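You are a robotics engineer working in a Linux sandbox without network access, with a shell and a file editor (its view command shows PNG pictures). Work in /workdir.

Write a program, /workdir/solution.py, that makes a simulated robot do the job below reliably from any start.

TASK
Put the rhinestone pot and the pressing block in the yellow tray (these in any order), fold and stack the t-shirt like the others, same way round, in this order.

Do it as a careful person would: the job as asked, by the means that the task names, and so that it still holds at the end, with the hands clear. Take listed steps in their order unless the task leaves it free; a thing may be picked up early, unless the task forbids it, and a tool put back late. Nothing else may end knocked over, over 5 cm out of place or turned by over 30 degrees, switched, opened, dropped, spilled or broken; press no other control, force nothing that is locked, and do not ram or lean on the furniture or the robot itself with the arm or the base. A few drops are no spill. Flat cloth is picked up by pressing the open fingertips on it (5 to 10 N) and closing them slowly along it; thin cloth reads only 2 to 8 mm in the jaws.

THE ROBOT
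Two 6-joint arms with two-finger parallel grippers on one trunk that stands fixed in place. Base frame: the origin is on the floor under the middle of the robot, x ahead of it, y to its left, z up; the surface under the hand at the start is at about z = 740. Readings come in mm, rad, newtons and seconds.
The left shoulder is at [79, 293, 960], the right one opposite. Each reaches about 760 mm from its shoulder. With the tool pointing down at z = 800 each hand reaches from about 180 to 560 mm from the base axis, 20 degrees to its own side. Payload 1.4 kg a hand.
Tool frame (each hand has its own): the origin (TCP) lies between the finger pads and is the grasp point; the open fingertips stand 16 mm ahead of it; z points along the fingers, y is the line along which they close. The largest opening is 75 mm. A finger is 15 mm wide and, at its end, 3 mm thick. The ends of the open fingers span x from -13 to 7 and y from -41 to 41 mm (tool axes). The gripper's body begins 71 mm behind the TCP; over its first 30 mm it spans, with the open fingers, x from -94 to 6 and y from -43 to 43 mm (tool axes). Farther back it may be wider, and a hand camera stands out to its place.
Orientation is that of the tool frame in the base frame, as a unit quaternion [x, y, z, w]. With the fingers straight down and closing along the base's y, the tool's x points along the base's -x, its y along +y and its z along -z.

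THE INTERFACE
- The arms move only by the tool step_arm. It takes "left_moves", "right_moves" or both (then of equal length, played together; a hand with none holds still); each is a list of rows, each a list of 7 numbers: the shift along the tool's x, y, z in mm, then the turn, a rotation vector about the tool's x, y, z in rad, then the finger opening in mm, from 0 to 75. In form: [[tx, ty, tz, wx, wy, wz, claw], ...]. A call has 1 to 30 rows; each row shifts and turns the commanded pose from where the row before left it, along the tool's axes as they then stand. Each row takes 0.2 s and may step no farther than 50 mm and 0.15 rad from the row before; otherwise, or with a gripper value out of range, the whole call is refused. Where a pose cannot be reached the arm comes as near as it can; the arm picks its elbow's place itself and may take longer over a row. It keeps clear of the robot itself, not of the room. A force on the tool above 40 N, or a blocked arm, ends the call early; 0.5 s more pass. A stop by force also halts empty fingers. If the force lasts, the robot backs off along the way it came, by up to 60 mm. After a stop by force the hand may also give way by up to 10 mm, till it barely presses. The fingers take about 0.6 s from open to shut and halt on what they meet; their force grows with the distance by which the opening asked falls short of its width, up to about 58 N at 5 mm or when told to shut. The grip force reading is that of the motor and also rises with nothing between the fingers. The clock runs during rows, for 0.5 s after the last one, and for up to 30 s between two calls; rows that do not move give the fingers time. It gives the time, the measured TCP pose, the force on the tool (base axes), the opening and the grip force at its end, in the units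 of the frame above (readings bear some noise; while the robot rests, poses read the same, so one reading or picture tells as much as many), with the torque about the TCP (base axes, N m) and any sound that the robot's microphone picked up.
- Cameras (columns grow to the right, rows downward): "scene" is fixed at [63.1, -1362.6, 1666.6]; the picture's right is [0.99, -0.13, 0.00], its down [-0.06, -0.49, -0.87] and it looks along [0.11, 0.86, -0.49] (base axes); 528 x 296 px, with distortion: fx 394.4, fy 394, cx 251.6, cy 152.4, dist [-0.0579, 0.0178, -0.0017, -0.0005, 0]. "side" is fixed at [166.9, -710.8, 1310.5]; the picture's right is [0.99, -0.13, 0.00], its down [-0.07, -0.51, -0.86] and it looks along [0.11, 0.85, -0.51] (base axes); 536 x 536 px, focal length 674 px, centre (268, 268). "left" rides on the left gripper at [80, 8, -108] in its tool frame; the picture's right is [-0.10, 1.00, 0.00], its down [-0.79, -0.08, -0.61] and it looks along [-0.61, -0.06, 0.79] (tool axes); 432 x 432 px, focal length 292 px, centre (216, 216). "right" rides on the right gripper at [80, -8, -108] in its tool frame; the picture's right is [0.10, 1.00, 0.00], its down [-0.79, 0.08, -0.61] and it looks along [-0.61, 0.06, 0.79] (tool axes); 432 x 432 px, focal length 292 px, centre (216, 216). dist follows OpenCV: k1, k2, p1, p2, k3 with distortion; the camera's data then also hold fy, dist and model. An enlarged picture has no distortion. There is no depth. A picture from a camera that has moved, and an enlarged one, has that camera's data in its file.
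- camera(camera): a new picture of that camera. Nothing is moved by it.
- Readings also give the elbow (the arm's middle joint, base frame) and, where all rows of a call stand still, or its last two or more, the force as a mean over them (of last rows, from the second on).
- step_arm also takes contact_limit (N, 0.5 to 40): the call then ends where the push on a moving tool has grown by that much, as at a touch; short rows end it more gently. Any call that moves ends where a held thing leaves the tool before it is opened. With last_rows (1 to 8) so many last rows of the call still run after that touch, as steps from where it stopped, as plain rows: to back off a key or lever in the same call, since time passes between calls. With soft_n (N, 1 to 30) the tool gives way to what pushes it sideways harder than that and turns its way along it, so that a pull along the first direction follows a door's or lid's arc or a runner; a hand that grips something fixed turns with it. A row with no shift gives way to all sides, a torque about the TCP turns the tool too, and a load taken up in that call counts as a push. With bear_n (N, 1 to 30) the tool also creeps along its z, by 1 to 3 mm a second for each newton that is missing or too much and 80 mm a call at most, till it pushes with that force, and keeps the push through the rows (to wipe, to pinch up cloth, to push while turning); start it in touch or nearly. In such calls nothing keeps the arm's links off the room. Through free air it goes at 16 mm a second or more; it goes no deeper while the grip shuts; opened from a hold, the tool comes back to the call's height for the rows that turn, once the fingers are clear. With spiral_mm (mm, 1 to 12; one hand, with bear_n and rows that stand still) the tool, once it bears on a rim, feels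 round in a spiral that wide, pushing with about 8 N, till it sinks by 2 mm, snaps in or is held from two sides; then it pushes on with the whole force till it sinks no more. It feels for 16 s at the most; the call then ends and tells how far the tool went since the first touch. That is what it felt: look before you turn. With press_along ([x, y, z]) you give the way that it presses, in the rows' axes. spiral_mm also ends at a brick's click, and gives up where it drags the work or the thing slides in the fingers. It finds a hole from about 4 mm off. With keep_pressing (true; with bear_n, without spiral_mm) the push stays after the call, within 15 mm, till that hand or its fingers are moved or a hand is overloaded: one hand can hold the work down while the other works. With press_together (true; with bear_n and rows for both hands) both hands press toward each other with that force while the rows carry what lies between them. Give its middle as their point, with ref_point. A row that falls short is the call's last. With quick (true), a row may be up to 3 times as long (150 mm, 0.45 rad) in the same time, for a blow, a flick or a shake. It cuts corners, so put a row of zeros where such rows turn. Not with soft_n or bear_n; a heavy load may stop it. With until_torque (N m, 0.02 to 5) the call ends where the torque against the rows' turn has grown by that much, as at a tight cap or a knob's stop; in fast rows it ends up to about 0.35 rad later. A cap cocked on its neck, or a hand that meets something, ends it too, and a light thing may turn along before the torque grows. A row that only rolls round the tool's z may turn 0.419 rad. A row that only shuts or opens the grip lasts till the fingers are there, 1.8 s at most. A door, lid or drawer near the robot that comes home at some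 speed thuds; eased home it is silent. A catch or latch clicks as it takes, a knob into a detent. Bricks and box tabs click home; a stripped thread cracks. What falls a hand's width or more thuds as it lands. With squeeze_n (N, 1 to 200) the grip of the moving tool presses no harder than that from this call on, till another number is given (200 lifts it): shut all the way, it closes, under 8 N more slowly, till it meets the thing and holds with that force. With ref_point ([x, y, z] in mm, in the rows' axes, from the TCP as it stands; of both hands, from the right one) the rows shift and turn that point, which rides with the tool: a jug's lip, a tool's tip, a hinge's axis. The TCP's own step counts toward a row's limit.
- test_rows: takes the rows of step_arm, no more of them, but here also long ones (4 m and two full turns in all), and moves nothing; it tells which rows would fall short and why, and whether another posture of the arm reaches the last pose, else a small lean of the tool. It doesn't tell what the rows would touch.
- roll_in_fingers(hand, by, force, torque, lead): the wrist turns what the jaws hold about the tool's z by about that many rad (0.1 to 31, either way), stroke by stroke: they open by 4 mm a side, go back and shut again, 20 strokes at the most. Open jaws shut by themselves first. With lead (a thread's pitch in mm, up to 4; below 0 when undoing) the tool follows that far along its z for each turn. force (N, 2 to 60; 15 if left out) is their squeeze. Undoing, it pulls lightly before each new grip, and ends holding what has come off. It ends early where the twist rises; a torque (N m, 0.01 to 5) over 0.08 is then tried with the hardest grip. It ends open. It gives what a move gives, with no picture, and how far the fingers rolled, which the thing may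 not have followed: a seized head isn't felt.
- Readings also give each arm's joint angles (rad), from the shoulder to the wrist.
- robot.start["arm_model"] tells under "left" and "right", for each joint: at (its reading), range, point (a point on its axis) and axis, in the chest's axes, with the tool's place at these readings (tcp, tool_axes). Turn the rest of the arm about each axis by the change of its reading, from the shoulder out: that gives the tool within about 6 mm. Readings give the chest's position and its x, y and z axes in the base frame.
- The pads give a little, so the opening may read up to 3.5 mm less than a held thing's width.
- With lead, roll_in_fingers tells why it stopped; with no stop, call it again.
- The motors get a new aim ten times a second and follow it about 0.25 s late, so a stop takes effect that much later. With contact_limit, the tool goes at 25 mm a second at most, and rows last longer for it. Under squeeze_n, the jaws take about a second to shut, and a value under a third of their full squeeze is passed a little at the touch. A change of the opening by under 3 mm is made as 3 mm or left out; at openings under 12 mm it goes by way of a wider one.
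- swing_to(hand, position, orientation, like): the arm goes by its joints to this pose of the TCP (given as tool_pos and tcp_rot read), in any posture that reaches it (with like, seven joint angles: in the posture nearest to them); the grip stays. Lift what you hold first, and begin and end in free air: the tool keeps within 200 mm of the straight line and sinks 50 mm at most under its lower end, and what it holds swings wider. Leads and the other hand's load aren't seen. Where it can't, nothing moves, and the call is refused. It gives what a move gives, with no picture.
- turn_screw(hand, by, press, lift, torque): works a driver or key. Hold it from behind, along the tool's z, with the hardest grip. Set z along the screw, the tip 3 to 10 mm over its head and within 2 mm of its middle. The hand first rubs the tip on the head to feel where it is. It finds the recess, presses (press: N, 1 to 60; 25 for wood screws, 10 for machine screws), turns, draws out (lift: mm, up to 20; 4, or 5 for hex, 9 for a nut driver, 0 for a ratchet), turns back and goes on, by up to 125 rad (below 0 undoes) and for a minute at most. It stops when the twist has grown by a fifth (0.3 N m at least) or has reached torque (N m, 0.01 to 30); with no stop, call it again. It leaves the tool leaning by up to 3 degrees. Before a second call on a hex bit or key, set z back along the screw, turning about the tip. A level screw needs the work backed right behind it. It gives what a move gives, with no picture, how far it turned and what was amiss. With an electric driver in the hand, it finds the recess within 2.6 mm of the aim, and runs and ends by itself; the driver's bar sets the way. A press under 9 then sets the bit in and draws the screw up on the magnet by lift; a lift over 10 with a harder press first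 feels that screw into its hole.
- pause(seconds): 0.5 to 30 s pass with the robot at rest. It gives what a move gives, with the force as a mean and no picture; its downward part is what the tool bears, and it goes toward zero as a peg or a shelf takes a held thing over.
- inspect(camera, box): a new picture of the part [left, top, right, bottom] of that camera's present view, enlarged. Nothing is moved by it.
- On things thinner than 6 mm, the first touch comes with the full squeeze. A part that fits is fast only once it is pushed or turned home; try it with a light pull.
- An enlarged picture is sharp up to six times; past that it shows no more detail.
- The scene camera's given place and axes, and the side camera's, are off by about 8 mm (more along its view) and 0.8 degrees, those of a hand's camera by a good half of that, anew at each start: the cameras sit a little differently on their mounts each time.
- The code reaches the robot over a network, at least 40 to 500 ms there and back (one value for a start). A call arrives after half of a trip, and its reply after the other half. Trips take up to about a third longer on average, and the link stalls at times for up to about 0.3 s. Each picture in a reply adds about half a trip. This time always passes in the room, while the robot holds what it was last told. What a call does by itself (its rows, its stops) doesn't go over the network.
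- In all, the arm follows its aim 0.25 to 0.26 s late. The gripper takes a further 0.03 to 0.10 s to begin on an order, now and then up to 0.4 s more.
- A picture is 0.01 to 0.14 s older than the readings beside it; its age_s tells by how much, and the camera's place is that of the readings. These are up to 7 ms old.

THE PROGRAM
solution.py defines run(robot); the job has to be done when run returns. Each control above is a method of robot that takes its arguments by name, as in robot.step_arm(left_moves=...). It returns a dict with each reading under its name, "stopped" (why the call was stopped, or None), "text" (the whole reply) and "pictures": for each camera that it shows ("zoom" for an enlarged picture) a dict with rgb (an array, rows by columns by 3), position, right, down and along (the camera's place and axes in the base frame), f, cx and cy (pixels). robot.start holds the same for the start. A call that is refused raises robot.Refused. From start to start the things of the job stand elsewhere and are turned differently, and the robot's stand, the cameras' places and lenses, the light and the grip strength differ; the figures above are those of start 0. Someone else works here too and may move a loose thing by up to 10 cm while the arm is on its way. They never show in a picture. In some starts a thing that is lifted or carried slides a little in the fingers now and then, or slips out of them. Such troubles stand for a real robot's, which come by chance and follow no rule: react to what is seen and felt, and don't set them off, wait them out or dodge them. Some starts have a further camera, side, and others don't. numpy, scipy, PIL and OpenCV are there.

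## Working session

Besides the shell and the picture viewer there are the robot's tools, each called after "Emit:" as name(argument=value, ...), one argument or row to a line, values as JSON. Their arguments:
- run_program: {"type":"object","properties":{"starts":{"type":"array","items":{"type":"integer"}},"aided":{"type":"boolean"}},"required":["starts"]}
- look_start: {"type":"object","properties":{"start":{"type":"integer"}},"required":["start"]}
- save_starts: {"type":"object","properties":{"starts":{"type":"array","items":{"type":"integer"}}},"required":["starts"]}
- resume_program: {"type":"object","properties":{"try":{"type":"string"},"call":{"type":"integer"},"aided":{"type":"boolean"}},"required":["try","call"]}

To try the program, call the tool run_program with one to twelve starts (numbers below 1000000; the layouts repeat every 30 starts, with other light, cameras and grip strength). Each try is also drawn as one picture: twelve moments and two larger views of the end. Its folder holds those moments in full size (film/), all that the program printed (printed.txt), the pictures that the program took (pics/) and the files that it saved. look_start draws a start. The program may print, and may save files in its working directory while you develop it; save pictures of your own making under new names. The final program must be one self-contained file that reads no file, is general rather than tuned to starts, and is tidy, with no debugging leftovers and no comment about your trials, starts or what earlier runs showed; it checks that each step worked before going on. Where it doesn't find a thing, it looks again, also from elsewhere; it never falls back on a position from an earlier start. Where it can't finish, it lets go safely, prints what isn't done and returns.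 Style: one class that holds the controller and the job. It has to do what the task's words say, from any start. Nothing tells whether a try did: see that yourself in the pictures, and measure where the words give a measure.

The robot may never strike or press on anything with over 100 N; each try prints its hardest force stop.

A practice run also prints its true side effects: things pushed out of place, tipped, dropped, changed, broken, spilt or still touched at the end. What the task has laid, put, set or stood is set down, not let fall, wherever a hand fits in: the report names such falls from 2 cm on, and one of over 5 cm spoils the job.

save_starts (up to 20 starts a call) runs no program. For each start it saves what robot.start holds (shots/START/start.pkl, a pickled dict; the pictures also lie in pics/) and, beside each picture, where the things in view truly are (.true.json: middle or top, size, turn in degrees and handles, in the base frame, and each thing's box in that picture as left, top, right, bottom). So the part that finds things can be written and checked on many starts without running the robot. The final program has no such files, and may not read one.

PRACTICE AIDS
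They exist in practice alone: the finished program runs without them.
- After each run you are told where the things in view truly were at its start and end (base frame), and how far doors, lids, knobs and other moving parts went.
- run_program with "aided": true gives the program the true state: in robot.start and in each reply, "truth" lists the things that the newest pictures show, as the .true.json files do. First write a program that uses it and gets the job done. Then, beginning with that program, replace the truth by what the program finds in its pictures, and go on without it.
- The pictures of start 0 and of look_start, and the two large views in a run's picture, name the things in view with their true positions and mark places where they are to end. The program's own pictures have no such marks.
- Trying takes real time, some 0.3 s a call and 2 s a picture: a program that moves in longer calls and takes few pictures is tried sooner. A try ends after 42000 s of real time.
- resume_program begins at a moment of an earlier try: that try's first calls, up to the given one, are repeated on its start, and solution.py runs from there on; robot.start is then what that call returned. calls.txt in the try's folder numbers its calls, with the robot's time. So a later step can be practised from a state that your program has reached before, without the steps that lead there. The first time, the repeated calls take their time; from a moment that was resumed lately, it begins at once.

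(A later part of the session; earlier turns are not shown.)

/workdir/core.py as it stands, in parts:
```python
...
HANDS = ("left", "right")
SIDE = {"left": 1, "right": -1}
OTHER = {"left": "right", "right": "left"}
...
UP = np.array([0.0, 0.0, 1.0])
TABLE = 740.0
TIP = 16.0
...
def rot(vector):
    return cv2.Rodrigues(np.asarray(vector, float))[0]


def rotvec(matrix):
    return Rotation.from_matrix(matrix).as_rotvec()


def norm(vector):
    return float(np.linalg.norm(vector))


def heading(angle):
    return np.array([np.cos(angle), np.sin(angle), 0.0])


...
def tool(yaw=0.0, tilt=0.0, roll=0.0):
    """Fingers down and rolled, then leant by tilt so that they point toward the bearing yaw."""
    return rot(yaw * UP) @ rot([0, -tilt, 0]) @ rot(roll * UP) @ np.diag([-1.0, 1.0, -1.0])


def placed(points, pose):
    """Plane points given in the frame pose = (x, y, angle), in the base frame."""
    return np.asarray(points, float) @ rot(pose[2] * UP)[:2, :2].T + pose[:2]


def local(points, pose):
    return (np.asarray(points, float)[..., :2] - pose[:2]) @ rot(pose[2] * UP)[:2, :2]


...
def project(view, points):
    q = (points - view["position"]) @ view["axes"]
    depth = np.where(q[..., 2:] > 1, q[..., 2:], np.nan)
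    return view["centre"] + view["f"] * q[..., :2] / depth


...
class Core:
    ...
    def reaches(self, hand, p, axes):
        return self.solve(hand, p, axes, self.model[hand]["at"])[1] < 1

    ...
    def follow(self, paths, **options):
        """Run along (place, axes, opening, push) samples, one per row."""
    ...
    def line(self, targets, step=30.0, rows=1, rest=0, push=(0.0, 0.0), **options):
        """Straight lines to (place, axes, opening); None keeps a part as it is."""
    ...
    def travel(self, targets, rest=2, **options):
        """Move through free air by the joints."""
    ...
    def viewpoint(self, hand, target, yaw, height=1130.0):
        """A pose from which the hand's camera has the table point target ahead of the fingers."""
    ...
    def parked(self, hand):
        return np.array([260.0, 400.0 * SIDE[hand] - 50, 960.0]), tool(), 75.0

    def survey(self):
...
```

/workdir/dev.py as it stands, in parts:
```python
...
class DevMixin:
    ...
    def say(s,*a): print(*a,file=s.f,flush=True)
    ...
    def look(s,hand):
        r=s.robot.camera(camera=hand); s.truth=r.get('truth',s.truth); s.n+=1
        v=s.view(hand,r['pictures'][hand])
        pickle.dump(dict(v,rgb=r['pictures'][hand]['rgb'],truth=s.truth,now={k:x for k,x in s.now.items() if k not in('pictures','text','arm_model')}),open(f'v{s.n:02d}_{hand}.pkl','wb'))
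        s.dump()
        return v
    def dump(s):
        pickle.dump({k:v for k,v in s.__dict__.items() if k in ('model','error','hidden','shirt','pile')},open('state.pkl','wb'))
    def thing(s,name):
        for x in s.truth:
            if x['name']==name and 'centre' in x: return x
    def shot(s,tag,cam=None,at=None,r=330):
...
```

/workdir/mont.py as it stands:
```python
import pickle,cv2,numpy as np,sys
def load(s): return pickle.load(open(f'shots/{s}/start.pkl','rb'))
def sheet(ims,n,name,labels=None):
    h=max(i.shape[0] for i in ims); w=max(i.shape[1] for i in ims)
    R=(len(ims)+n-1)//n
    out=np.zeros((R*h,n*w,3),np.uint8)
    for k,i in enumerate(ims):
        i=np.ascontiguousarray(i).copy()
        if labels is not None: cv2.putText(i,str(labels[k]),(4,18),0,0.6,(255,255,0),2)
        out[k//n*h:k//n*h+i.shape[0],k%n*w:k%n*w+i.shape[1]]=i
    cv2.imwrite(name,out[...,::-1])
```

View /workdir/v.png

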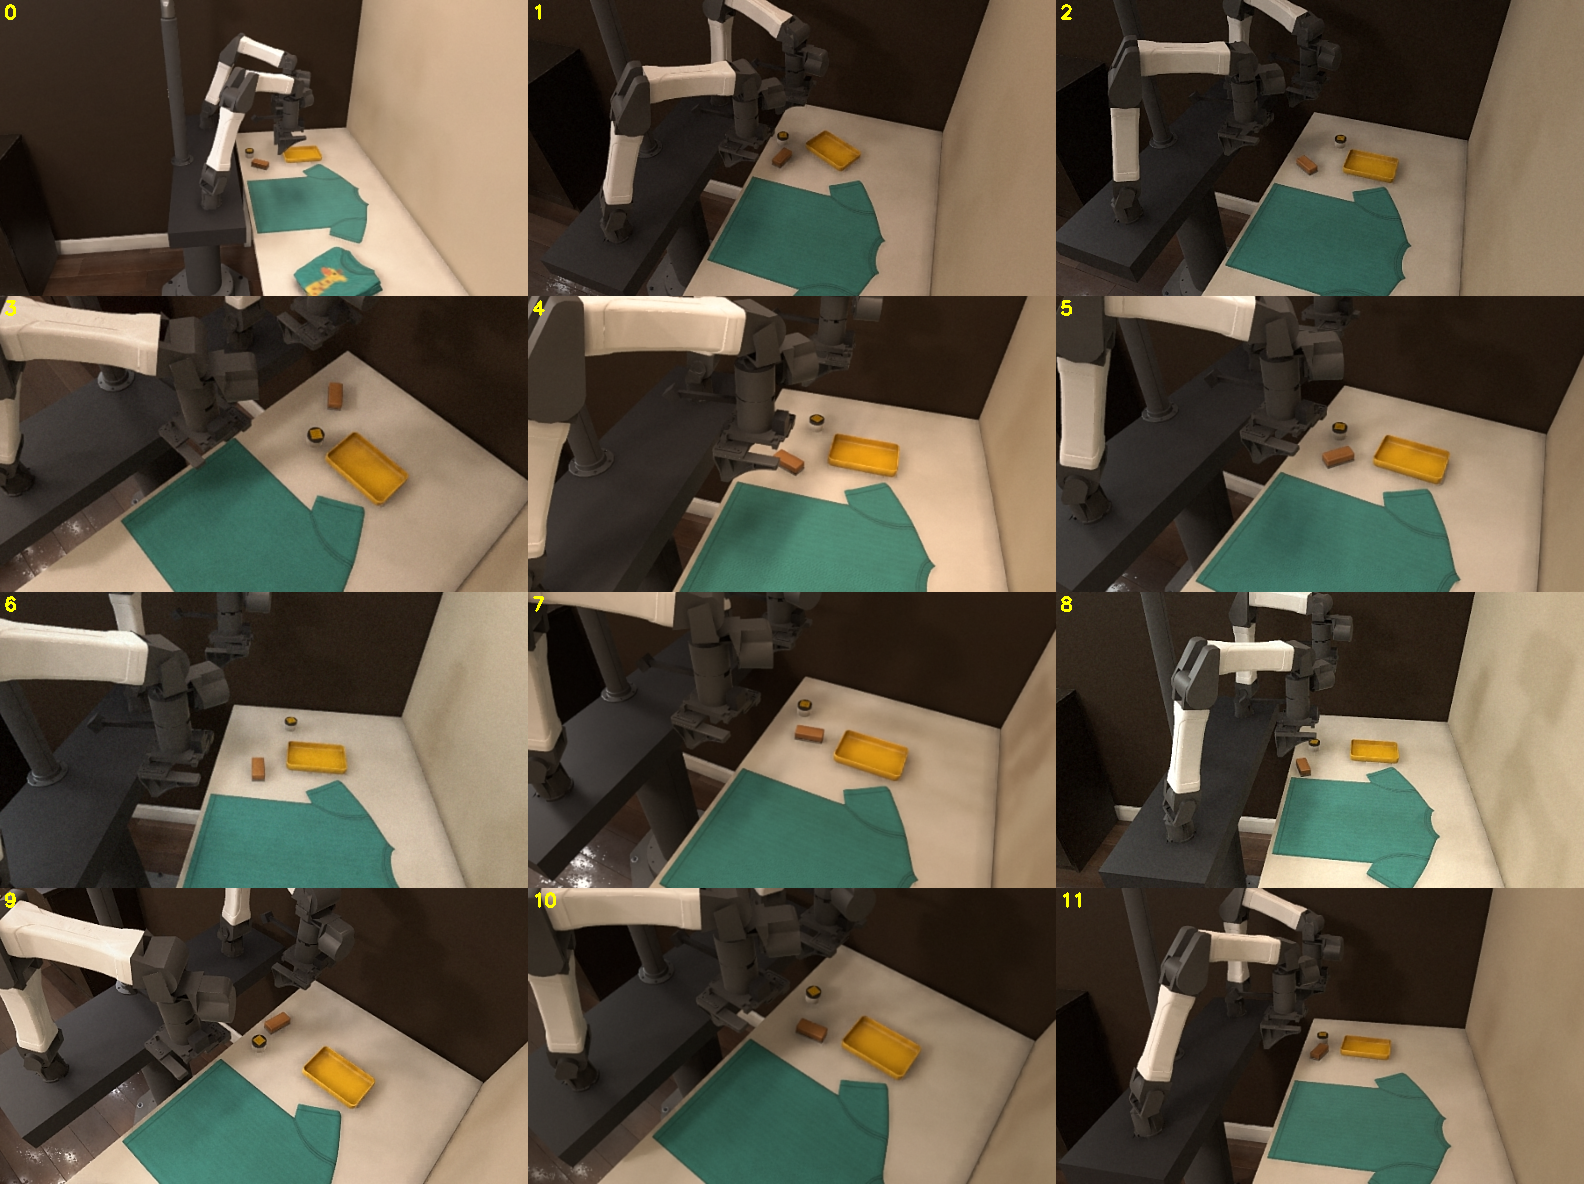

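```bash
cd /workdir && python3 - <<'E'
s=open('dev.py').read()
s+='''    def top(s,tag,hand='right',spot=None,yaw=None):
        s.travel({OTHER[hand]:s.parked(OTHER[hand])},rest=0)
        spot=placed([215,0],s.shirt) if spot is None else np.array(spot,float)
        b=spot-[60,300*SIDE[hand]]
        pose=s.viewpoint(hand,spot,np.arctan2(b[1],b[0])*0.5 if yaw is None else yaw)
        s.travel({hand:pose}); v=s.look(hand); s.save_top(tag,v,spot); s.logtruth(tag); return v
    def save_top(s,tag,v,spot,z=745,r=300):
        X,Y=np.meshgrid(spot[0]+np.arange(r,-r,-1.),spot[1]+np.arange(r,-r,-1.),indexing='ij')
        px=np.nan_to_num(project(v,np.stack([X,Y,X*0+z],-1)),nan=-9).astype(np.float32)
        im=cv2.remap(v['rgb'],px,None,cv2.INTER_CUBIC).clip(0,255).astype(np.uint8)
        for k in range(-250,251,50):
            for j in range(-250,251,50): cv2.circle(im,(r+k,r+j),1,(255,0,0),-1)
        s.n+=1; cv2.imwrite(f't{s.n:02d}_{tag}.png',im[...,::-1])
    def logtruth(s,tag):
        t=s.thing('teal t-shirt')
        if t: s.say('  TRUTH',tag,t['centre'],[[int(v) for v in c] for c in t['own_corners']],t.get('neck'),'top',t['top_z'],'open',t['lies_open'])
START=int(re.search(r'start(\\d+)',os.getcwd()).group(1)) if 'start' in os.getcwd() else 0
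'''
open('dev.py','w').write(s)
E
cat > t.py <<'E'
class X(DevMixin,Core):
    def tcp(s,point,axes):
        return np.asarray(point,float)-axes@[4.0,0,TIP]
    def tip(s,hand):
        p,axes=s.pose(hand); return p+axes@[4.0,0,TIP]
    def stance(s,hand,point,yaw,tilts=(0,10,20,28,35,40,45)):
        out=np.r_[point[:2]-[60,300*SIDE[hand]],0]; out/=norm(out)
        radial=np.arctan2(out[1],out[0])
        for turn in (0,10,20,30):
            for tilt in tilts:
                axes=tool(yaw+np.clip(radial-yaw,-rad(turn),rad(turn)),rad(tilt))
                if all(s.reaches(hand,s.tcp(point+15*out+h*UP,axes),axes) for h in (0,50)): 
                    s.say('  stance',hand,point.round(),turn,tilt); return axes
        s.say('  NO stance',hand,point.round()); return axes
    def pinch(s,grips,opening):
        at={h:s.tcp(np.r_[p,TABLE],a) for h,(p,a) in grips.items()}
        s.travel({h:(at[h]+60*UP,grips[h][1],opening) for h in at},rest=0)
        s.line({h:(at[h]+12*UP,None,None) for h in at},step=20,rest=1)
        s.line({h:(at[h]+2*UP,None,None) for h in at},rows=3,rest=2,push=(0,5))
        inner={h:s.tip(h) for h in at}
        s.line({h:(None,None,0.0) for h in at},rows=4,rest=0,push=(5,5))
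        return inner
    def side(s,sd,sleeve,opening,goal_y,k=0.8):
        own='left' if sd>0 else 'right'; oth=OTHER[own]
        held={own:np.array(sleeve)*[1,sd],oth:np.array([35,167-(opening-10)])*[1,sd]}
        grips={}
        for h,m in held.items():
            c=placed(m+[0,sd*opening/2],s.shirt)
            grips[h]=c,s.stance(h,np.r_[c,TABLE],s.shirt[2],tilts=(25,32,38,45) if h==own else (0,10,20,28,35,40,45))
        before=s.pinch(grips,opening)
        s.shot('pinch')
        now={h:s.tip(h) for h in held}
        mat={h:local(before[h][:2]-sd*grips[h][1][:2,1]*opening/2,s.shirt) for h in held}
        s.say('  mat',mat,'now',{h:local(now[h],s.shirt).round() for h in held})
        shift=np.mean([now[h][:2]-placed(mat[h],s.shirt) for h in held],0)
        s.shirt=s.shirt+[0,shift[1],0]
        drag=max(0,sd*(goal_y-s.shirt[1])); out=heading(s.shirt[2]+sd*np.pi/2)
        r={h:sd*local(now[h],s.shirt)[1]-96 for h in held}
        foot={h:now[h]-out*r[h]+out*drag for h in held}
        for h in held: foot[h][2]=TABLE+4
        first=rad(40)
        def at(h,th): return foot[h]+out*r[h]*np.cos(th)+UP*(k*r[h]*np.sin(th)+8*th/np.pi)
        R0={h:grips[h][1] for h in held}
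        s.line({h:(s.tcp(at(h,first)-out*drag,R0[h]),None,None) for h in held},rows=3)
        if drag>5:
            s.line({h:(s.tcp(at(h,first)+out*5,R0[h]),None,None) for h in held},step=20)
            s.shirt=s.shirt+np.r_[out[:2]*drag,0]
        s.shot('drag')
        R1={own:s.stance(own,at(own,np.pi),s.shirt[2],tilts=(25,32,38,45)),oth:rot(heading(s.shirt[2])*sd*rad(30))@R0[oth]}
        paths={h:[] for h in held}
        for t in np.linspace(0,1,13)[1:]:
            for h in held:
                a=R0[h]@rot(rotvec(R0[h].T@R1[h])*min(1,1.3*t))
                paths[h].append((s.tcp(at(h,first+(np.pi-first)*t),a),a,0.0,0.0))
        s.follow({h:p[:6] for h,p in paths.items()}); s.shot('mid')
        s.follow({h:p[6:]+p[-1:] for h,p in paths.items()}); s.shot('end')
        s.line({h:(None,None,30.0) for h in held})
        s.line({h:(s.goal[h][0]+70*UP-out*25-20*s.goal[h][1][:,2],None,None) for h in held},step=25)
        s.travel({h:(*s.parked(h)[:2],75) for h in held},rest=0)
        s.top('fold')
VAR={0:((325,222),40),20:((325,225),30),21:((262,188),30),10:((292,205),40),7:((262,180),40),12:((292,205),40),5:((325,222),40),9:((270,172),50),3:((325,222),40),6:((325,222),40)}
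def run(robot):
    d=X(robot); d.say(os.getcwd())
    d.survey(); d.dump(); d.logtruth('start')
    d.travel({h:d.parked(h) for h in HANDS},rest=0)
    sleeve,opening=VAR[START%30]
    d.side(1,sleeve,opening,-35)
    d.side(-1,sleeve,opening,100)
E
cat core.py dev.py t.py > solution.py; python3 -c "import solution"
```

```text
(no output)
```

Emit:
run_program(
  starts=[0,20,21,10,7,12,5,9,3,6],
  aided=true,
)

```text
start 0: the program ran to its end; ended at 100 s after 57 calls; force stops 0; side effects: tool tray was pushed out of place; picture: runs/008_start0/film.png
truly, at the start (base frame, mm): rhinestone pot middle [247.0, 198.0, 756.0], turned -102.0 degrees; yellow tray top [487.0, 168.0, 744.0], turned -90.0 degrees; pressing block middle [283.0, 103.0, 753.0], turned 147.0 degrees; teal t-shirt middle [443.0, -170.0, 742.0], its own corners (two of the hem, then the upper outer ends) [[212.0, -337.0, 742.0], [212.0, -4.0, 742.0], [558.0, 82.0, 743.0], [558.0, -422.0, 743.0]], the middle of its top edge [646.0, -170.0, 742.0], 100% lying open; yellow tray middle [487.0, 168.0, 752.0], turned -90.0 degrees
truly, at the end (base frame, mm): rhinestone pot middle [247.0, 198.0, 756.0], turned -102.0 degrees; yellow tray top [482.0, 228.0, 744.0], turned -80.0 degrees; pressing block middle [284.0, 111.0, 753.0], turned 148.0 degrees; teal t-shirt middle [428.0, -73.0, 744.0], its own corners (two of the hem, then the upper outer ends) [[202.0, -222.0, 742.0], [206.0, 4.0, 762.0], [520.0, -24.0, 766.0], [546.0, -297.0, 742.0]], the middle of its top edge [627.0, -44.0, 742.0], 83% lying open; yellow tray middle [482.0, 228.0, 752.0], turned -80.0 degrees

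start 20: the program ran to its end; ended at 90 s after 57 calls; force stops 0; side effects: none; picture: runs/008_start20/film.png
truly, at the start (base frame, mm): rhinestone pot middle [283.0, 136.0, 756.0], turned 86.0 degrees; yellow tray top [487.0, 168.0, 744.0], turned -90.0 degrees; pressing block middle [257.0, 46.0, 753.0], turned -79.0 degrees; teal t-shirt middle [443.0, -170.0, 742.0], its own corners (two of the hem, then the upper outer ends) [[212.0, -337.0, 742.0], [212.0, -4.0, 742.0], [558.0, 82.0, 743.0], [558.0, -422.0, 743.0]], the middle of its top edge [646.0, -170.0, 742.0], 100% lying open; yellow tray middle [487.0, 168.0, 752.0], turned -90.0 degrees
truly, at the end (base frame, mm): rhinestone pot middle [300.0, 190.0, 757.0], turned 110.0 degrees; yellow tray top [487.0, 168.0, 744.0], turned -90.0 degrees; pressing block middle [274.0, 137.0, 753.0], turned -106.0 degrees; teal t-shirt middle [452.0, -81.0, 744.0], its own corners (two of the hem, then the upper outer ends) [[252.0, -267.0, 742.0], [201.0, 61.0, 748.0], [511.0, -35.0, 766.0], [606.0, -295.0, 742.0]], the middle of its top edge [648.0, -32.0, 742.0], 91% lying open; yellow tray middle [487.0, 168.0, 752.0], turned -90.0 degrees

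start 21: the program ran to its end; ended at 83 s after 57 calls; force stops 0; side effects: none; picture: runs/008_start21/film.png
truly, at the start (base frame, mm): rhinestone pot middle [279.0, 60.0, 756.0], turned 24.0 degrees; yellow tray top [487.0, 168.0, 744.0], turned -90.0 degrees; pressing block middle [267.0, 159.0, 753.0], turned 69.0 degrees; teal t-shirt middle [443.0, -170.0, 742.0], its own corners (two of the hem, then the upper outer ends) [[212.0, -337.0, 742.0], [212.0, -4.0, 742.0], [558.0, 82.0, 743.0], [558.0, -422.0, 743.0]], the middle of its top edge [646.0, -170.0, 742.0], 100% lying open; yellow tray middle [487.0, 168.0, 752.0], turned -90.0 degrees
truly, at the end (base frame, mm): rhinestone pot middle [286.0, 81.0, 757.0], turned 13.0 degrees; yellow tray top [493.0, 198.0, 744.0], turned -100.0 degrees; pressing block middle [267.0, 159.0, 753.0], turned 69.0 degrees; teal t-shirt middle [442.0, 12.0, 749.0], its own corners (two of the hem, then the upper outer ends) [[261.0, -130.0, 742.0], [264.0, 46.0, 778.0], [477.0, 144.0, 759.0], [538.0, -212.0, 742.0]], the middle of its top edge [620.0, 42.0, 742.0], 66% lying open; yellow tray middle [493.0, 198.0, 752.0], turned -100.0 degrees

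start 10: the program ran to its end; ended at 78 s after 57 calls; force stops 0; side effects: none; picture: runs/008_start10/film.png
truly, at the start (base frame, mm): rhinestone pot middle [259.0, 252.0, 756.0], turned -107.0 degrees; yellow tray top [487.0, 218.0, 744.0], turned -90.0 degrees; pressing block middle [323.0, 155.0, 753.0], turned 10.0 degrees; teal t-shirt middle [443.0, -120.0, 742.0], its own corners (two of the hem, then the upper outer ends) [[212.0, -287.0, 742.0], [212.0, 46.0, 742.0], [558.0, 132.0, 743.0], [558.0, -372.0, 743.0]], the middle of its top edge [646.0, -120.0, 742.0], 100% lying open; yellow tray middle [487.0, 218.0, 752.0], turned -90.0 degrees
truly, at the end (base frame, mm): rhinestone pot middle [259.0, 252.0, 756.0], turned -107.0 degrees; yellow tray top [488.0, 222.0, 744.0], turned -91.0 degrees; pressing block middle [323.0, 155.0, 753.0], turned 10.0 degrees; teal t-shirt middle [409.0, -76.0, 745.0], its own corners (two of the hem, then the upper outer ends) [[189.0, -235.0, 741.0], [190.0, -17.0, 762.0], [503.0, -9.0, 755.0], [540.0, -296.0, 742.0]], the middle of its top edge [608.0, -37.0, 742.0], 81% lying open; yellow tray middle [488.0, 222.0, 752.0], turned -91.0 degrees

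start 7: the program ran to its end; ended at 87 s after 57 calls; force stops 0; side effects: none; picture: runs/008_start7/film.png
truly, at the start (base frame, mm): rhinestone pot middle [365.0, 263.0, 756.0], turned 100.0 degrees; yellow tray top [587.0, 168.0, 744.0], turned -90.0 degrees; pressing block middle [417.0, 172.0, 753.0], turned 12.0 degrees; teal t-shirt middle [543.0, -170.0, 742.0], its own corners (two of the hem, then the upper outer ends) [[312.0, -337.0, 742.0], [312.0, -4.0, 742.0], [658.0, 82.0, 743.0], [658.0, -422.0, 743.0]], the middle of its top edge [746.0, -170.0, 742.0], 100% lying open; yellow tray middle [587.0, 168.0, 752.0], turned -90.0 degrees
truly, at the end (base frame, mm): rhinestone pot middle [365.0, 263.0, 756.0], turned 100.0 degrees; yellow tray top [587.0, 168.0, 744.0], turned -90.0 degrees; pressing block middle [417.0, 172.0, 753.0], turned 12.0 degrees; teal t-shirt middle [510.0, -43.0, 748.0], its own corners (two of the hem, then the upper outer ends) [[284.0, -133.0, 775.0], [309.0, 100.0, 742.0], [596.0, 80.0, 761.0], [547.0, -136.0, 759.0]], the middle of its top edge [711.0, -70.0, 742.0], 62% lying open; yellow tray middle [587.0, 168.0, 752.0], turned -90.0 degrees

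start 12: the program ran to its end; ended at 106 s after 57 calls; force stops 0; side effects: none; picture: runs/008_start12/film.png
truly, at the start (base frame, mm): rhinestone pot middle [432.0, 197.0, 756.0], turned 164.0 degrees; yellow tray top [587.0, 168.0, 744.0], turned -90.0 degrees; pressing block middle [398.0, 93.0, 753.0], turned 53.0 degrees; teal t-shirt middle [543.0, -170.0, 742.0], its own corners (two of the hem, then the upper outer ends) [[312.0, -337.0, 742.0], [312.0, -4.0, 742.0], [658.0, 82.0, 743.0], [658.0, -422.0, 743.0]], the middle of its top edge [746.0, -170.0, 742.0], 100% lying open; yellow tray middle [587.0, 168.0, 752.0], turned -90.0 degrees
truly, at the end (base frame, mm): rhinestone pot middle [432.0, 197.0, 756.0], turned 164.0 degrees; yellow tray top [587.0, 168.0, 744.0], turned -90.0 degrees; pressing block middle [408.0, 131.0, 753.0], turned 49.0 degrees; teal t-shirt middle [523.0, -41.0, 749.0], its own corners (two of the hem, then the upper outer ends) [[314.0, -142.0, 743.0], [308.0, 81.0, 743.0], [601.0, 32.0, 762.0], [647.0, -87.0, 756.0]], the middle of its top edge [720.0, -75.0, 742.0], 57% lying open; yellow tray middle [587.0, 168.0, 752.0], turned -90.0 degrees

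start 5: the program ran to its end; ended at 90 s after 57 calls; force stops 0; side effects: none; picture: runs/008_start5/film.png
truly, at the start (base frame, mm): rhinestone pot middle [334.0, 239.0, 756.0], turned 15.0 degrees; yellow tray top [537.0, 218.0, 744.0], turned -90.0 degrees; pressing block middle [370.0, 146.0, 753.0], turned -131.0 degrees; teal t-shirt middle [493.0, -120.0, 742.0], its own corners (two of the hem, then the upper outer ends) [[262.0, -287.0, 742.0], [262.0, 46.0, 742.0], [608.0, 132.0, 743.0], [608.0, -372.0, 743.0]], the middle of its top edge [696.0, -120.0, 742.0], 100% lying open; yellow tray middle [537.0, 218.0, 752.0], turned -90.0 degrees
truly, at the end (base frame, mm): rhinestone pot middle [334.0, 239.0, 756.0], turned 15.0 degrees; yellow tray top [537.0, 218.0, 744.0], turned -90.0 degrees; pressing block middle [370.0, 146.0, 753.0], turned -131.0 degrees; teal t-shirt middle [477.0, -78.0, 744.0], its own corners (two of the hem, then the upper outer ends) [[242.0, -209.0, 742.0], [258.0, -6.0, 752.0], [588.0, -92.0, 756.0], [579.0, -302.0, 741.0]], the middle of its top edge [677.0, -57.0, 742.0], 81% lying open; yellow tray middle [537.0, 218.0, 752.0], turned -90.0 degrees

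start 9: the program ran to its end; ended at 111 s after 57 calls; force stops 0; side effects: none; picture: runs/008_start9/film.png
truly, at the start (base frame, mm): rhinestone pot middle [311.0, 150.0, 756.0], turned -5.0 degrees; yellow tray top [537.0, 218.0, 744.0], turned -90.0 degrees; pressing block middle [297.0, 248.0, 753.0], turned -101.0 degrees; teal t-shirt middle [493.0, -120.0, 742.0], its own corners (two of the hem, then the upper outer ends) [[262.0, -287.0, 742.0], [262.0, 46.0, 742.0], [608.0, 132.0, 743.0], [608.0, -372.0, 743.0]], the middle of its top edge [696.0, -120.0, 742.0], 100% lying open; yellow tray middle [537.0, 218.0, 752.0], turned -90.0 degrees
truly, at the end (base frame, mm): rhinestone pot middle [311.0, 150.0, 756.0], turned -5.0 degrees; yellow tray top [537.0, 218.0, 744.0], turned -90.0 degrees; pressing block middle [297.0, 248.0, 753.0], turned -101.0 degrees; teal t-shirt middle [474.0, -83.0, 746.0], its own corners (two of the hem, then the upper outer ends) [[243.0, -222.0, 742.0], [257.0, 15.0, 768.0], [563.0, 12.0, 763.0], [537.0, -272.0, 741.0]], the middle of its top edge [675.0, -64.0, 742.0], 76% lying open; yellow tray middle [537.0, 218.0, 752.0], turned -90.0 degrees

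start 3: the program ran to its end; ended at 95 s after 56 calls; force stops 0; side effects: none; picture: runs/008_start3/film.png
truly, at the start (base frame, mm): rhinestone pot middle [350.0, 287.0, 756.0], turned -122.0 degrees; yellow tray top [487.0, 318.0, 744.0], turned -90.0 degrees; pressing block middle [293.0, 425.0, 753.0], turned -49.0 degrees; teal t-shirt middle [443.0, -20.0, 742.0], its own corners (two of the hem, then the upper outer ends) [[212.0, -187.0, 742.0], [212.0, 146.0, 742.0], [558.0, 232.0, 743.0], [558.0, -272.0, 743.0]], the middle of its top edge [646.0, -20.0, 742.0], 100% lying open; yellow tray middle [487.0, 318.0, 752.0], turned -90.0 degrees
truly, at the end (base frame, mm): rhinestone pot middle [350.0, 287.0, 756.0], turned -122.0 degrees; yellow tray top [487.0, 318.0, 744.0], turned -90.0 degrees; pressing block middle [293.0, 425.0, 753.0], turned -49.0 degrees; teal t-shirt middle [426.0, -11.0, 747.0], its own corners (two of the hem, then the upper outer ends) [[214.0, -117.0, 743.0], [204.0, 95.0, 742.0], [497.0, -7.0, 757.0], [531.0, 9.0, 779.0]], the middle of its top edge [626.0, -13.0, 742.0], 59% lying open; yellow tray middle [487.0, 318.0, 752.0], turned -90.0 degrees

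start 6: the program ran to its end; ended at 110 s after 57 calls; force stops 0; side effects: none; picture: runs/008_start6/film.png
truly, at the start (base frame, mm): rhinestone pot middle [507.0, 419.0, 756.0], turned -152.0 degrees; yellow tray top [587.0, 268.0, 744.0], turned -90.0 degrees; pressing block middle [425.0, 195.0, 753.0], turned -82.0 degrees; teal t-shirt middle [543.0, -70.0, 742.0], its own corners (two of the hem, then the upper outer ends) [[312.0, -237.0, 742.0], [312.0, 96.0, 742.0], [658.0, 182.0, 743.0], [658.0, -322.0, 743.0]], the middle of its top edge [746.0, -70.0, 742.0], 100% lying open; yellow tray middle [587.0, 268.0, 752.0], turned -90.0 degrees
truly, at the end (base frame, mm): rhinestone pot middle [507.0, 419.0, 756.0], turned -152.0 degrees; yellow tray top [587.0, 268.0, 744.0], turned -90.0 degrees; pressing block middle [425.0, 195.0, 753.0], turned -82.0 degrees; teal t-shirt middle [539.0, -57.0, 747.0], its own corners (two of the hem, then the upper outer ends) [[310.0, -69.0, 761.0], [318.0, -13.0, 753.0], [646.0, -97.0, 759.0], [655.0, -24.0, 772.0]], the middle of its top edge [737.0, -71.0, 742.0], 51% lying open; yellow tray middle [587.0, 268.0, 752.0], turned -90.0 degrees
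```

```bash
cd /workdir && cat > tops.py <<'E'
import sys,glob,cv2,os
from mont import sheet
# usage: tops.py RUN NCOLS SCALE pattern [starts...]
run=int(sys.argv[1]); n=int(sys.argv[2]); sc=float(sys.argv[3]); pats=sys.argv[4].split(','); starts=sys.argv[5:]
ds=[d for d in sorted(glob.glob(f'runs/{run:03d}_*'),key=lambda d:int(d.split('start')[1].split('_')[0])) if not starts or d.split('start')[1] in starts]
fs=[f for d in ds for p in pats for f in sorted(glob.glob(f'{d}/{p}.png'))]
ims=[cv2.resize(cv2.imread(f)[...,::-1],None,fx=sc,fy=sc,interpolation=cv2.INTER_AREA if sc<1 else cv2.INTER_CUBIC) for f in fs]
sheet(ims,n,'v.png',[f.split('start')[1][:-4] for f in fs]); print(len(fs))
E
python3 tops.py 8 6 0.5 't*'; cut -c1-200 runs/008_start6/log.txt | tail -n +26
```

```text
20
[57s c46.2] pinch r p[344  92 765] err[-3  0  7] rot[-0 -0  0] F[-0  -0.1  8.5] w40.0 g0.0 
[175s c53.3] pinch l p[628 175 758] err[-2 -4 -0] rot[-0  0  0] F[-0.5  0   6.8] w2.5 g13.8 
[175s c53.3] pinch r p[344  88 765] err[-2 -3  7] rot[-1 -0 -0] F[-0.9 -1.7 10.7] w3.9 g18.8 
  TRUTH pinch [540.0, -51.0, 743.0] [[306, -213, 742], [323, 95, 750], [647, 183, 748], [651, -303, 742]] [741.0, -52.0, 742.0] top 757.0 open 1.0
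  mat {'left': array([322.13845663, 220.52202873]), 'right': array([ 32.36193058, 137.07656707])} now {'left': array([323., 238.]), 'right': array([ 33., 153.])}
[219s c55.0] side l p[634 143 820] err[ 6 -3 -5] rot[-0 -1 -0] F[-0.4  0.2  0.6] w2.5 g14.0 
[219s c55.0] side r p[343  75 775] err[-1 -3 -8] rot[-1 -0  0] F[0.5 2.3 0.1] w3.9 g17.9 
[234s c55.9] side l p[623 163 815] err[ -5  -2 -11] rot[0 2 0] F[3.7 0.1 0.1] w2.5 g13.7 
[234s c55.9] side r p[353  98 791] err[9 1 8] rot[ 1 -2 -0] F[-0.5 -1.8  0.6] w3.9 g18.9 
  TRUTH drag [539.0, -48.0, 746.0] [[303, -206, 742], [325, 102, 769], [643, 173, 798], [649, -302, 743]] [740.0, -50.0, 742.0] top 808.0 open 1.0
  NO stance left [635. -61. 752.]
[263s c58.1] side l p[622  25 860] err[-5  1  3] rot[0 1 0] F[-3.5  2.9  0.3] w2.5 g14.2 
[263s c58.1] side r p[340  32 786] err[ -5 -10  -9] rot[-3  1 -0] F[1.5 1.3 0.1] w3.8 g18.1 
  TRUTH mid [534.0, -65.0, 751.0] [[304, -213, 742], [314, 42, 776], [645, 21, 846], [653, -296, 742]] [733.0, -41.0, 742.0] top 850.0 open 0.85
[292s c60.8] side l p[632 -59 773] err[ 4 -2  7] rot[-0 -1  0] F[-3   2.1  1.4] w2.5 g14.2 
[292s c60.8] side r p[342  12 768] err[-2 -0  1] rot[0 0 0] F[-0.4  0   1.4] w3.8 g18.6 
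  TRUTH end [535.0, -77.0, 745.0] [[304, -213, 742], [317, 16, 765], [657, -63, 765], [652, -297, 742]] [733.0, -43.0, 742.0] top 776.0 open 0.8
[303s c62.1] side l p[634 -61 775] err[ 7 -4  9] rot[-1 -2  0] F[-2.7  1.9  0.3] w29.5 g0.1 
[303s c62.1] side r p[343  16 770] err[-2  3  4] rot[ 1 -0  1] F[-0.4 -0.1  2.5] w29.7 g0.0 
   MISS left [619. -71. 829.] 27 [0.62 1.38 0.4  0.6  1.64 0.02]
   MISS left [616. -75. 850.] 63 [0.63 1.38 0.4  0.69 1.65 0.03]
[314s c63.6] side l p[596 -62 798] err[ 3 -3 -5] rot[-1 -1 -0] F[ 1.3  0  -0.6] w29.5 g0.1 
[314s c63.6] side r p[343 -21 850] err[ 1  2 -3] rot[ 0 -1  0] F[-0.2 -0.3 -1.3] w29.8 g0.0 
[316s c67.1] side l p[264 348 959] err[ 4 -2 -1] rot[ 0 -0 -0] F[0.9 0.5 0.9] w74.7 g0.1 
[316s c67.1] side r p[ 263 -451  958] err[ 3 -1 -2] rot[-0 -1 -1] F[0.1 0.5 0 ] w75.0 g0.0 
[317s c68.0] top l p[260 347 959] err[ 0 -3 -1] rot[-0  0 -0] F[ 1.2 -0.3  0.2] w74.7 g0.0 
[319s c71.2] top r p[ 344  -82 1048] err[-0 -1 -0] rot[-0  0  0] F[-1.8 -1  -1.4] w75.0 g0.0 
  TRUTH fold [534.0, -77.0, 744.0] [[304, -213, 742], [312, -9, 752], [646, -92, 763], [652, -297, 742]] [733.0, -43.0, 742.0] top 765.0 open 0.8
  stance right [ 639. -274.  740.] 0 32
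  stance left [ 348. -192.  740.] 0 40
   TEXT ['left hand out of reach, approached as far as the arm can: row 21 (row 21: the arm would meet the other arm; short by 21.0 mm and 0.035 rad)', 'right hand out of reach, approached as far as t
[322s c76.6] pinch r p[ 628 -271  821] err[-6  3  5] rot[0 1 0] F[-3.4 -0.7  0.2] w40.0 g0.1 
[322s c76.6] pinch l p[ 350 -178  824] err[ 9 13  9] rot[ 1  2 -0] F[-0.4  1.9  0.9] w39.8 g0.1 
[327s c78.1] pinch r p[ 637 -272  765] err[ 3  2 -3] rot[-0 -0  1] F[-2.6 -0.9  1.5] w40.0 g0.1 
[327s c78.1] pinch l p[ 348 -195  768] err[ 7 -3  1] rot[-1 -1  1] F[-1.1  3.9  0.4] w39.8 g0.0 
[340s c79.8] pinch r p[ 638 -272  761] err[5 2 3] rot[ 0 -1  1] F[-4.2  0.3  9.1] w40.0 g0.0 
[340s c79.8] pinch l p[ 348 -195  763] err[ 7 -4  6] rot[-1 -2  1] F[-1.1  1.8  8 ] w39.8 g0.1 
[447s c91.3] pinch r p[ 643 -273  762] err[9 1 5] rot[ 0 -2  1] F[-3.6  0.1  8.8] w3.4 g16.2 
[447s c91.3] pinch l p[ 350 -197  763] err[ 9 -6  6] rot[-1 -3  1] F[-1.8  3.3  8.5] w3.8 g17.4 
  TRUTH pinch [539.0, -97.0, 744.0] [[317, -220, 744], [315, -28, 753], [648, -112, 762], [663, -287, 741]] [736.0, -64.0, 742.0] top 764.0 open 0.76
  mat {'right': array([ 329.47746145, -219.53015092]), 'left': array([  42.02200043, -140.46072269])} now {'right': array([ 334., -241.]), 'left': array([  44., -162.])}
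[466s c93.1] side r p[ 652 -245  814] err[  9  -1 -11] rot[ 0 -1  1] F[-0.1 -0.4 -0.3] w3.4 g15.7 
[466s c93.1] side l p[ 359 -188  774] err[ 8 -2 -9] rot[-0 -2  1] F[ 0.9 -3.1 -0.1] w3.8 g17.0 
  TRUTH drag [539.0, -95.0, 748.0] [[323, -213, 747], [316, -30, 752], [648, -112, 762], [667, -261, 787]] [737.0, -64.0, 742.0] top 805.0 open 0.72
  stance right [646. -27. 752.] 0 45
[486s c95.4] side r p[ 641 -106  856] err[ 2  1 -0] rot[ 0 -0  1] F[-2.7 -1.7  0 ] w3.4 g14.9 
[486s c95.4] side l p[ 353 -126  780] err[  3   6 -17] rot[ 2 -0  1] F[ 0.3 -2.3 -0.6] w3.6 g16.9 
  TRUTH mid [538.0, -73.0, 755.0] [[316, -155, 768], [315, -27, 753], [646, -113, 762], [665, -121, 836]] [735.0, -69.0, 742.0] top 849.0 open 0.54
[507s c97.8] side r p[646 -29 774] err[ 9 -3  8] rot[-0 -2  0] F[-2.7 -3.2  3 ] w3.4 g15.8 
[507s c97.8] side l p[ 356 -105  764] err[ 6 -5 -1] rot[-1 -2  1] F[-0.2  0.5  1.3] w3.8 g17.2 
  TRUTH end [540.0, -59.0, 747.0] [[320, -130, 765], [317, -24, 753], [648, -92, 758], [671, -48, 755]] [736.0, -70.0, 742.0] top 781.0 open 0.51
[528s c100.0] side r p[647 -30 775] err[10 -3  9] rot[ 0 -2 -0] F[-0.5 -0.1  0.3] w30.4 g0.1 
[528s c100.0] side l p[ 357 -110  768] err[  8 -10   3] rot[-3 -3  1] F[-0.4  0.1  2 ] w29.5 g0.1 
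[539s c101.4] side r p[631  -1 842] err[ 8  1 -8] rot[ 1 -2  1] F[-0.6  0.3 -0.5] w30.4 g0.0 
[539s c101.4] side l p[339 -74 843] err[ 3 -6 -6] rot[-2 -2  1] F[ 0.2 -1   0.6] w29.7 g0.1 
[545s c106.1] side r p[ 269 -457  947] err[  9  -7 -13] rot[-0 -1 -1] F[ 1.1 -1.2 -0.4] w75.0 g0.0 
[545s c106.1] side l p[259 349 944] err[ -1  -1 -16] rot[ 0 -3  2] F[-0.6 -0.3 -0.1] w75.0 g0.1 
[545s c107.0] top l p[252 348 945] err[ -8  -2 -15] rot[-1 -1  1] F[-0.3 -0.5 -1.1] w75.0 g0.0 
[547s c110.1] top r p[ 343 -104 1039] err[-1 -4 -9] rot[ 0 -1  1] F[-1.4 -0.5 -1.1] w75.0 g0.0 
  TRUTH fold [539.0, -57.0, 747.0] [[310, -69, 761], [318, -13, 753], [646, -97, 759], [655, -24, 772]] [737.0, -71.0, 742.0] top 774.0 open 0.51
```

View /workdir/v.png

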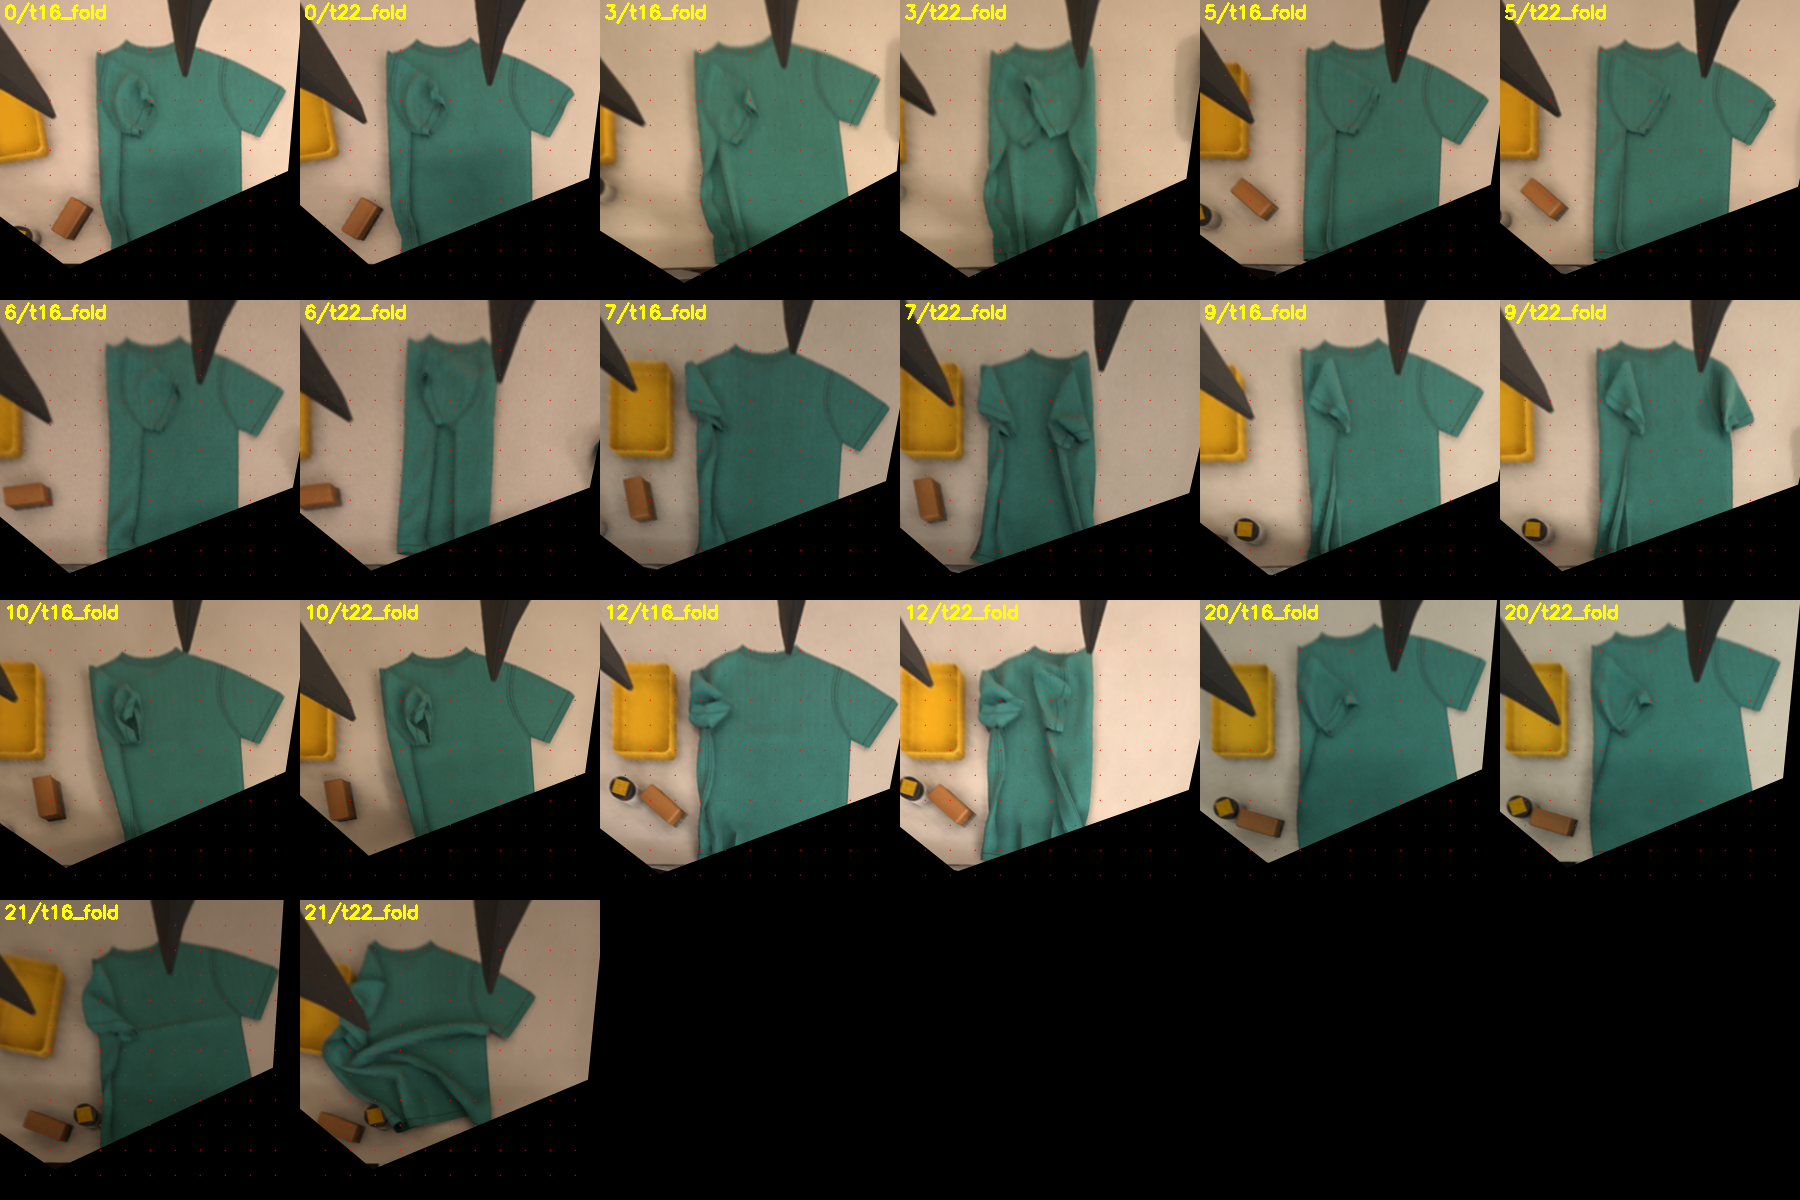

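```bash
cd /workdir && for s in 0 20 21 10 7 12 5 9 3; do echo == $s; grep -E "TEXT|NO stance|MISS" runs/008_start$s/log.txt | cut -c1-230 | sed 's/out of reach, approached as far as the arm can//g' | awk '!/MISS/ || c++<2' | head -7; done; grep -h TEXT runs/008_start6/log.txt
```

```text
== 0
   TEXT ["right hand : row 2 (row 2: the arm would meet the robot's body; short by 7.0 mm and 0.0 rad)"]
   TEXT ["right hand : row 1 (row 1: the arm would meet the robot's body; short by 10.0 mm and 0.017 rad)"]
   TEXT ["right hand : row 4 (row 4: the arm would meet the robot's body; short by 13.0 mm and 0.017 rad)"]
   MISS left [483. -61. 850.] 46 [0.75 1.29 0.4  1.22 1.85 0.67]
   TEXT ["left hand : row 1 (row 1: the arm would meet the robot's body; short by 7.0 mm and 0.0 rad)"]
   TEXT ["left hand : row 1 (row 1: the arm would meet the robot's body; short by 21.0 mm and 0.017 rad)"]
   TEXT ["left hand : row 1 (row 1: the arm would meet the robot's body; short by 28.0 mm and 0.07 rad)"]
== 20
   TEXT ["right hand : row 1 (row 1: the arm would meet the robot's body; short by 6.0 mm and 0.0 rad)"]
   TEXT ["right hand : row 1 (row 1: the arm would meet the robot's body; short by 11.0 mm and 0.035 rad)"]
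   TEXT ["right hand : row 4 (row 4: the arm would meet the robot's body; short by 11.0 mm and 0.017 rad)"]
   TEXT ['right hand : row 4 (row 4: the arm would meet the other arm; short by 3.0 mm and 0.0 rad)']
   TEXT ['right hand : row 1 (row 1: the arm would meet the other arm; short by 13.0 mm and 0.017 rad)']
   TEXT ['left hand : row 21 (row 21: the arm would meet the other arm; short by 6.0 mm and 0.0 rad)']
   TEXT ["left hand : row 1 (row 1: the arm would meet the robot's body; short by 6.0 mm and 0.0 rad)"]
== 21
   TEXT ["right hand : row 1 (row 1: the arm would meet the robot's body; short by 6.0 mm and 0.017 rad)"]
   TEXT ["right hand : row 1 (row 1: the arm would meet the robot's body; short by 12.0 mm and 0.017 rad)"]
   TEXT ["right hand : row 4 (row 4: the arm would meet the robot's body; short by 14.0 mm and 0.017 rad)"]
   TEXT ['left hand : row 13 (row 13: the arm would meet the other arm; short by 4.0 mm and 0.0 rad)']
   MISS left [ 256. -169.  784.] 40 [1.21 1.4  0.4  1.44 1.88 1.16]
   MISS left [ 245. -183.  776.] 132 [1.23 1.46 0.4  1.51 1.88 1.19]
   TEXT ['left hand : row 1 (row 1: the arm would meet the other arm; short by 21.0 mm and 0.0 rad)']
== 10
   TEXT ["right hand : row 3 (row 3: the arm would meet the robot's body; short by 7.0 mm and 0.0 rad)"]
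   TEXT ["right hand : row 1 (row 1: the arm would meet the robot's body; short by 12.0 mm and 0.017 rad)"]
   TEXT ["right hand : row 4 (row 4: the arm would meet the robot's body; short by 14.0 mm and 0.017 rad)"]
   TEXT ["left hand : row 18 (row 18: the arm would meet the robot's body; short by 8.0 mm and 0.0 rad)"]
   TEXT ["left hand : row 1 (row 1: the arm would meet the robot's body; short by 17.0 mm and 0.0 rad)"]
   TEXT ["left hand : row 1 (row 1: the arm would meet the robot's body; short by 34.0 mm and 0.017 rad)"]
   TEXT ["left hand : row 1 (row 1: the arm would meet the robot's body; short by 23.0 mm and 0.052 rad)"]
== 7
   TEXT ['left hand : row 12 (row 12: the arm would meet the other arm; short by 7.0 mm and 0.0 rad)']
   TEXT ['left hand : row 2 (row 2: the arm would meet the other arm; short by 12.0 mm and 0.0 rad)']
   TEXT ['left hand : row 3 (row 3: the arm would meet the other arm; short by 11.0 mm and 0.017 rad)', 'the right forearm leant on something, up to 5 N']
   TEXT ['the left forearm leant on something, up to 7 N', 'stopped in row 3 (right hand): the held thing left the tool; the commanded pose is now the measured one']
   TEXT ['left hand : row 1 (row 1: the arm would meet the other arm; short by 4.0 mm and 0.0 rad)']
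   TEXT ['right hand : row 3 (row 3: the arm would meet the other arm; short by 3.0 mm and 0.0 rad)']
   TEXT ["left hand : row 1 (row 1: the arm would meet the robot's body; short by 5.0 mm and 0.035 rad)"]
== 12
   TEXT ['left hand : row 13 (row 13: the arm would meet the other arm; short by 11.0 mm and 0.017 rad)']
   TEXT ['left hand : row 3 (row 3: the arm would meet the other arm; short by 11.0 mm and 0.0 rad)']
   TEXT ['left hand : row 1 (row 1: the arm would meet the other arm; short by 12.0 mm and 0.017 rad)']
   TEXT ['left hand : row 2 (row 2: the arm would meet the other arm; short by 13.0 mm and 0.017 rad)']
== 5
   TEXT ['left hand : row 5 (row 5: the arm would meet the other arm; short by 14.0 mm and 0.0 rad)']
   TEXT ['right hand : row 4 (row 4: the arm would meet the other arm; short by 15.0 mm and 0.0 rad)']
   TEXT ['left hand : row 20 (row 20: the arm would meet the other arm; short by 28.0 mm and 0.035 rad)', 'right hand : row 20 (row 20: th
   TEXT ["left hand : row 1 (row 1: the arm would meet the robot's body; short by 5.0 mm and 0.0 rad)"]
   TEXT ["left hand : row 1 (row 1: the arm would meet the robot's body; short by 47.0 mm and 0.035 rad)"]
   TEXT ["left hand : row 1 (row 1: the arm would meet the robot's body; short by 28.0 mm and 0.07 rad)", 'right hand : row 1 (row 1: the 
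   TEXT ["left hand : row 1 (row 1: the arm would meet the robot's body; short by 16.0 mm and 0.0 rad)"]
== 9
   TEXT ['left hand : row 5 (row 5: the arm would meet the other arm; short by 9.0 mm and 0.0 rad)']
   TEXT ['left hand : row 3 (row 3: the arm would meet the other arm; short by 13.0 mm and 0.0 rad)', 'right hand : row 3 (row 3: the arm 
   TEXT ["left hand : row 21 (row 21: the arm would meet the robot's body; short by 18.0 mm and 0.017 rad)"]
   TEXT ["left hand : row 1 (row 1: the arm would meet the robot's body; short by 27.0 mm and 0.017 rad)"]
   TEXT ["left hand : row 1 (row 1: the arm would meet the robot's body; short by 45.0 mm and 0.035 rad)"]
   TEXT ["left hand : row 1 (row 1: the arm would meet the robot's body; short by 28.0 mm and 0.087 rad)"]
   TEXT ["left hand : row 1 (row 1: the arm would meet the robot's body; short by 31.0 mm and 0.017 rad)"]
== 3
   TEXT ["right hand : row 3 (row 3: the arm would meet the robot's body; short by 10.0 mm and 0.017 rad)"]
   TEXT ["right hand : row 1 (row 1: the arm would meet the robot's body; short by 17.0 mm and 0.035 rad)"]
   TEXT ["right hand : row 4 (row 4: the arm would meet the robot's body; short by 13.0 mm and 0.017 rad)"]
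   TEXT ["left hand : row 3 (row 3: the arm would meet the robot's body; short by 11.0 mm and 0.0 rad)"]
   TEXT ["left hand : row 1 (row 1: the arm would meet the robot's body; short by 9.0 mm and 0.017 rad)"]
   TEXT ["left hand : row 1 (row 1: the arm would meet the robot's body; short by 21.0 mm and 0.052 rad)"]
   TEXT ["left hand : row 4 (row 4: the arm would meet the robot's body; short by 12.0 mm and 0.0 rad)"]
   TEXT ['left hand out of reach, approached as far as the arm can: row 21 (row 21: the arm would meet the other arm; short by 21.0 mm and 0.035 rad)', 'right hand out of reach, approached as far as the arm can: row 21 (row 21: the arm would meet the other arm; short by 6.0 mm and 0.0 rad)']
```

```bash
cd /workdir && python3 tops.py 8 4 0.8 's1[2-5]*' 6 0 5
```

```text
9
```

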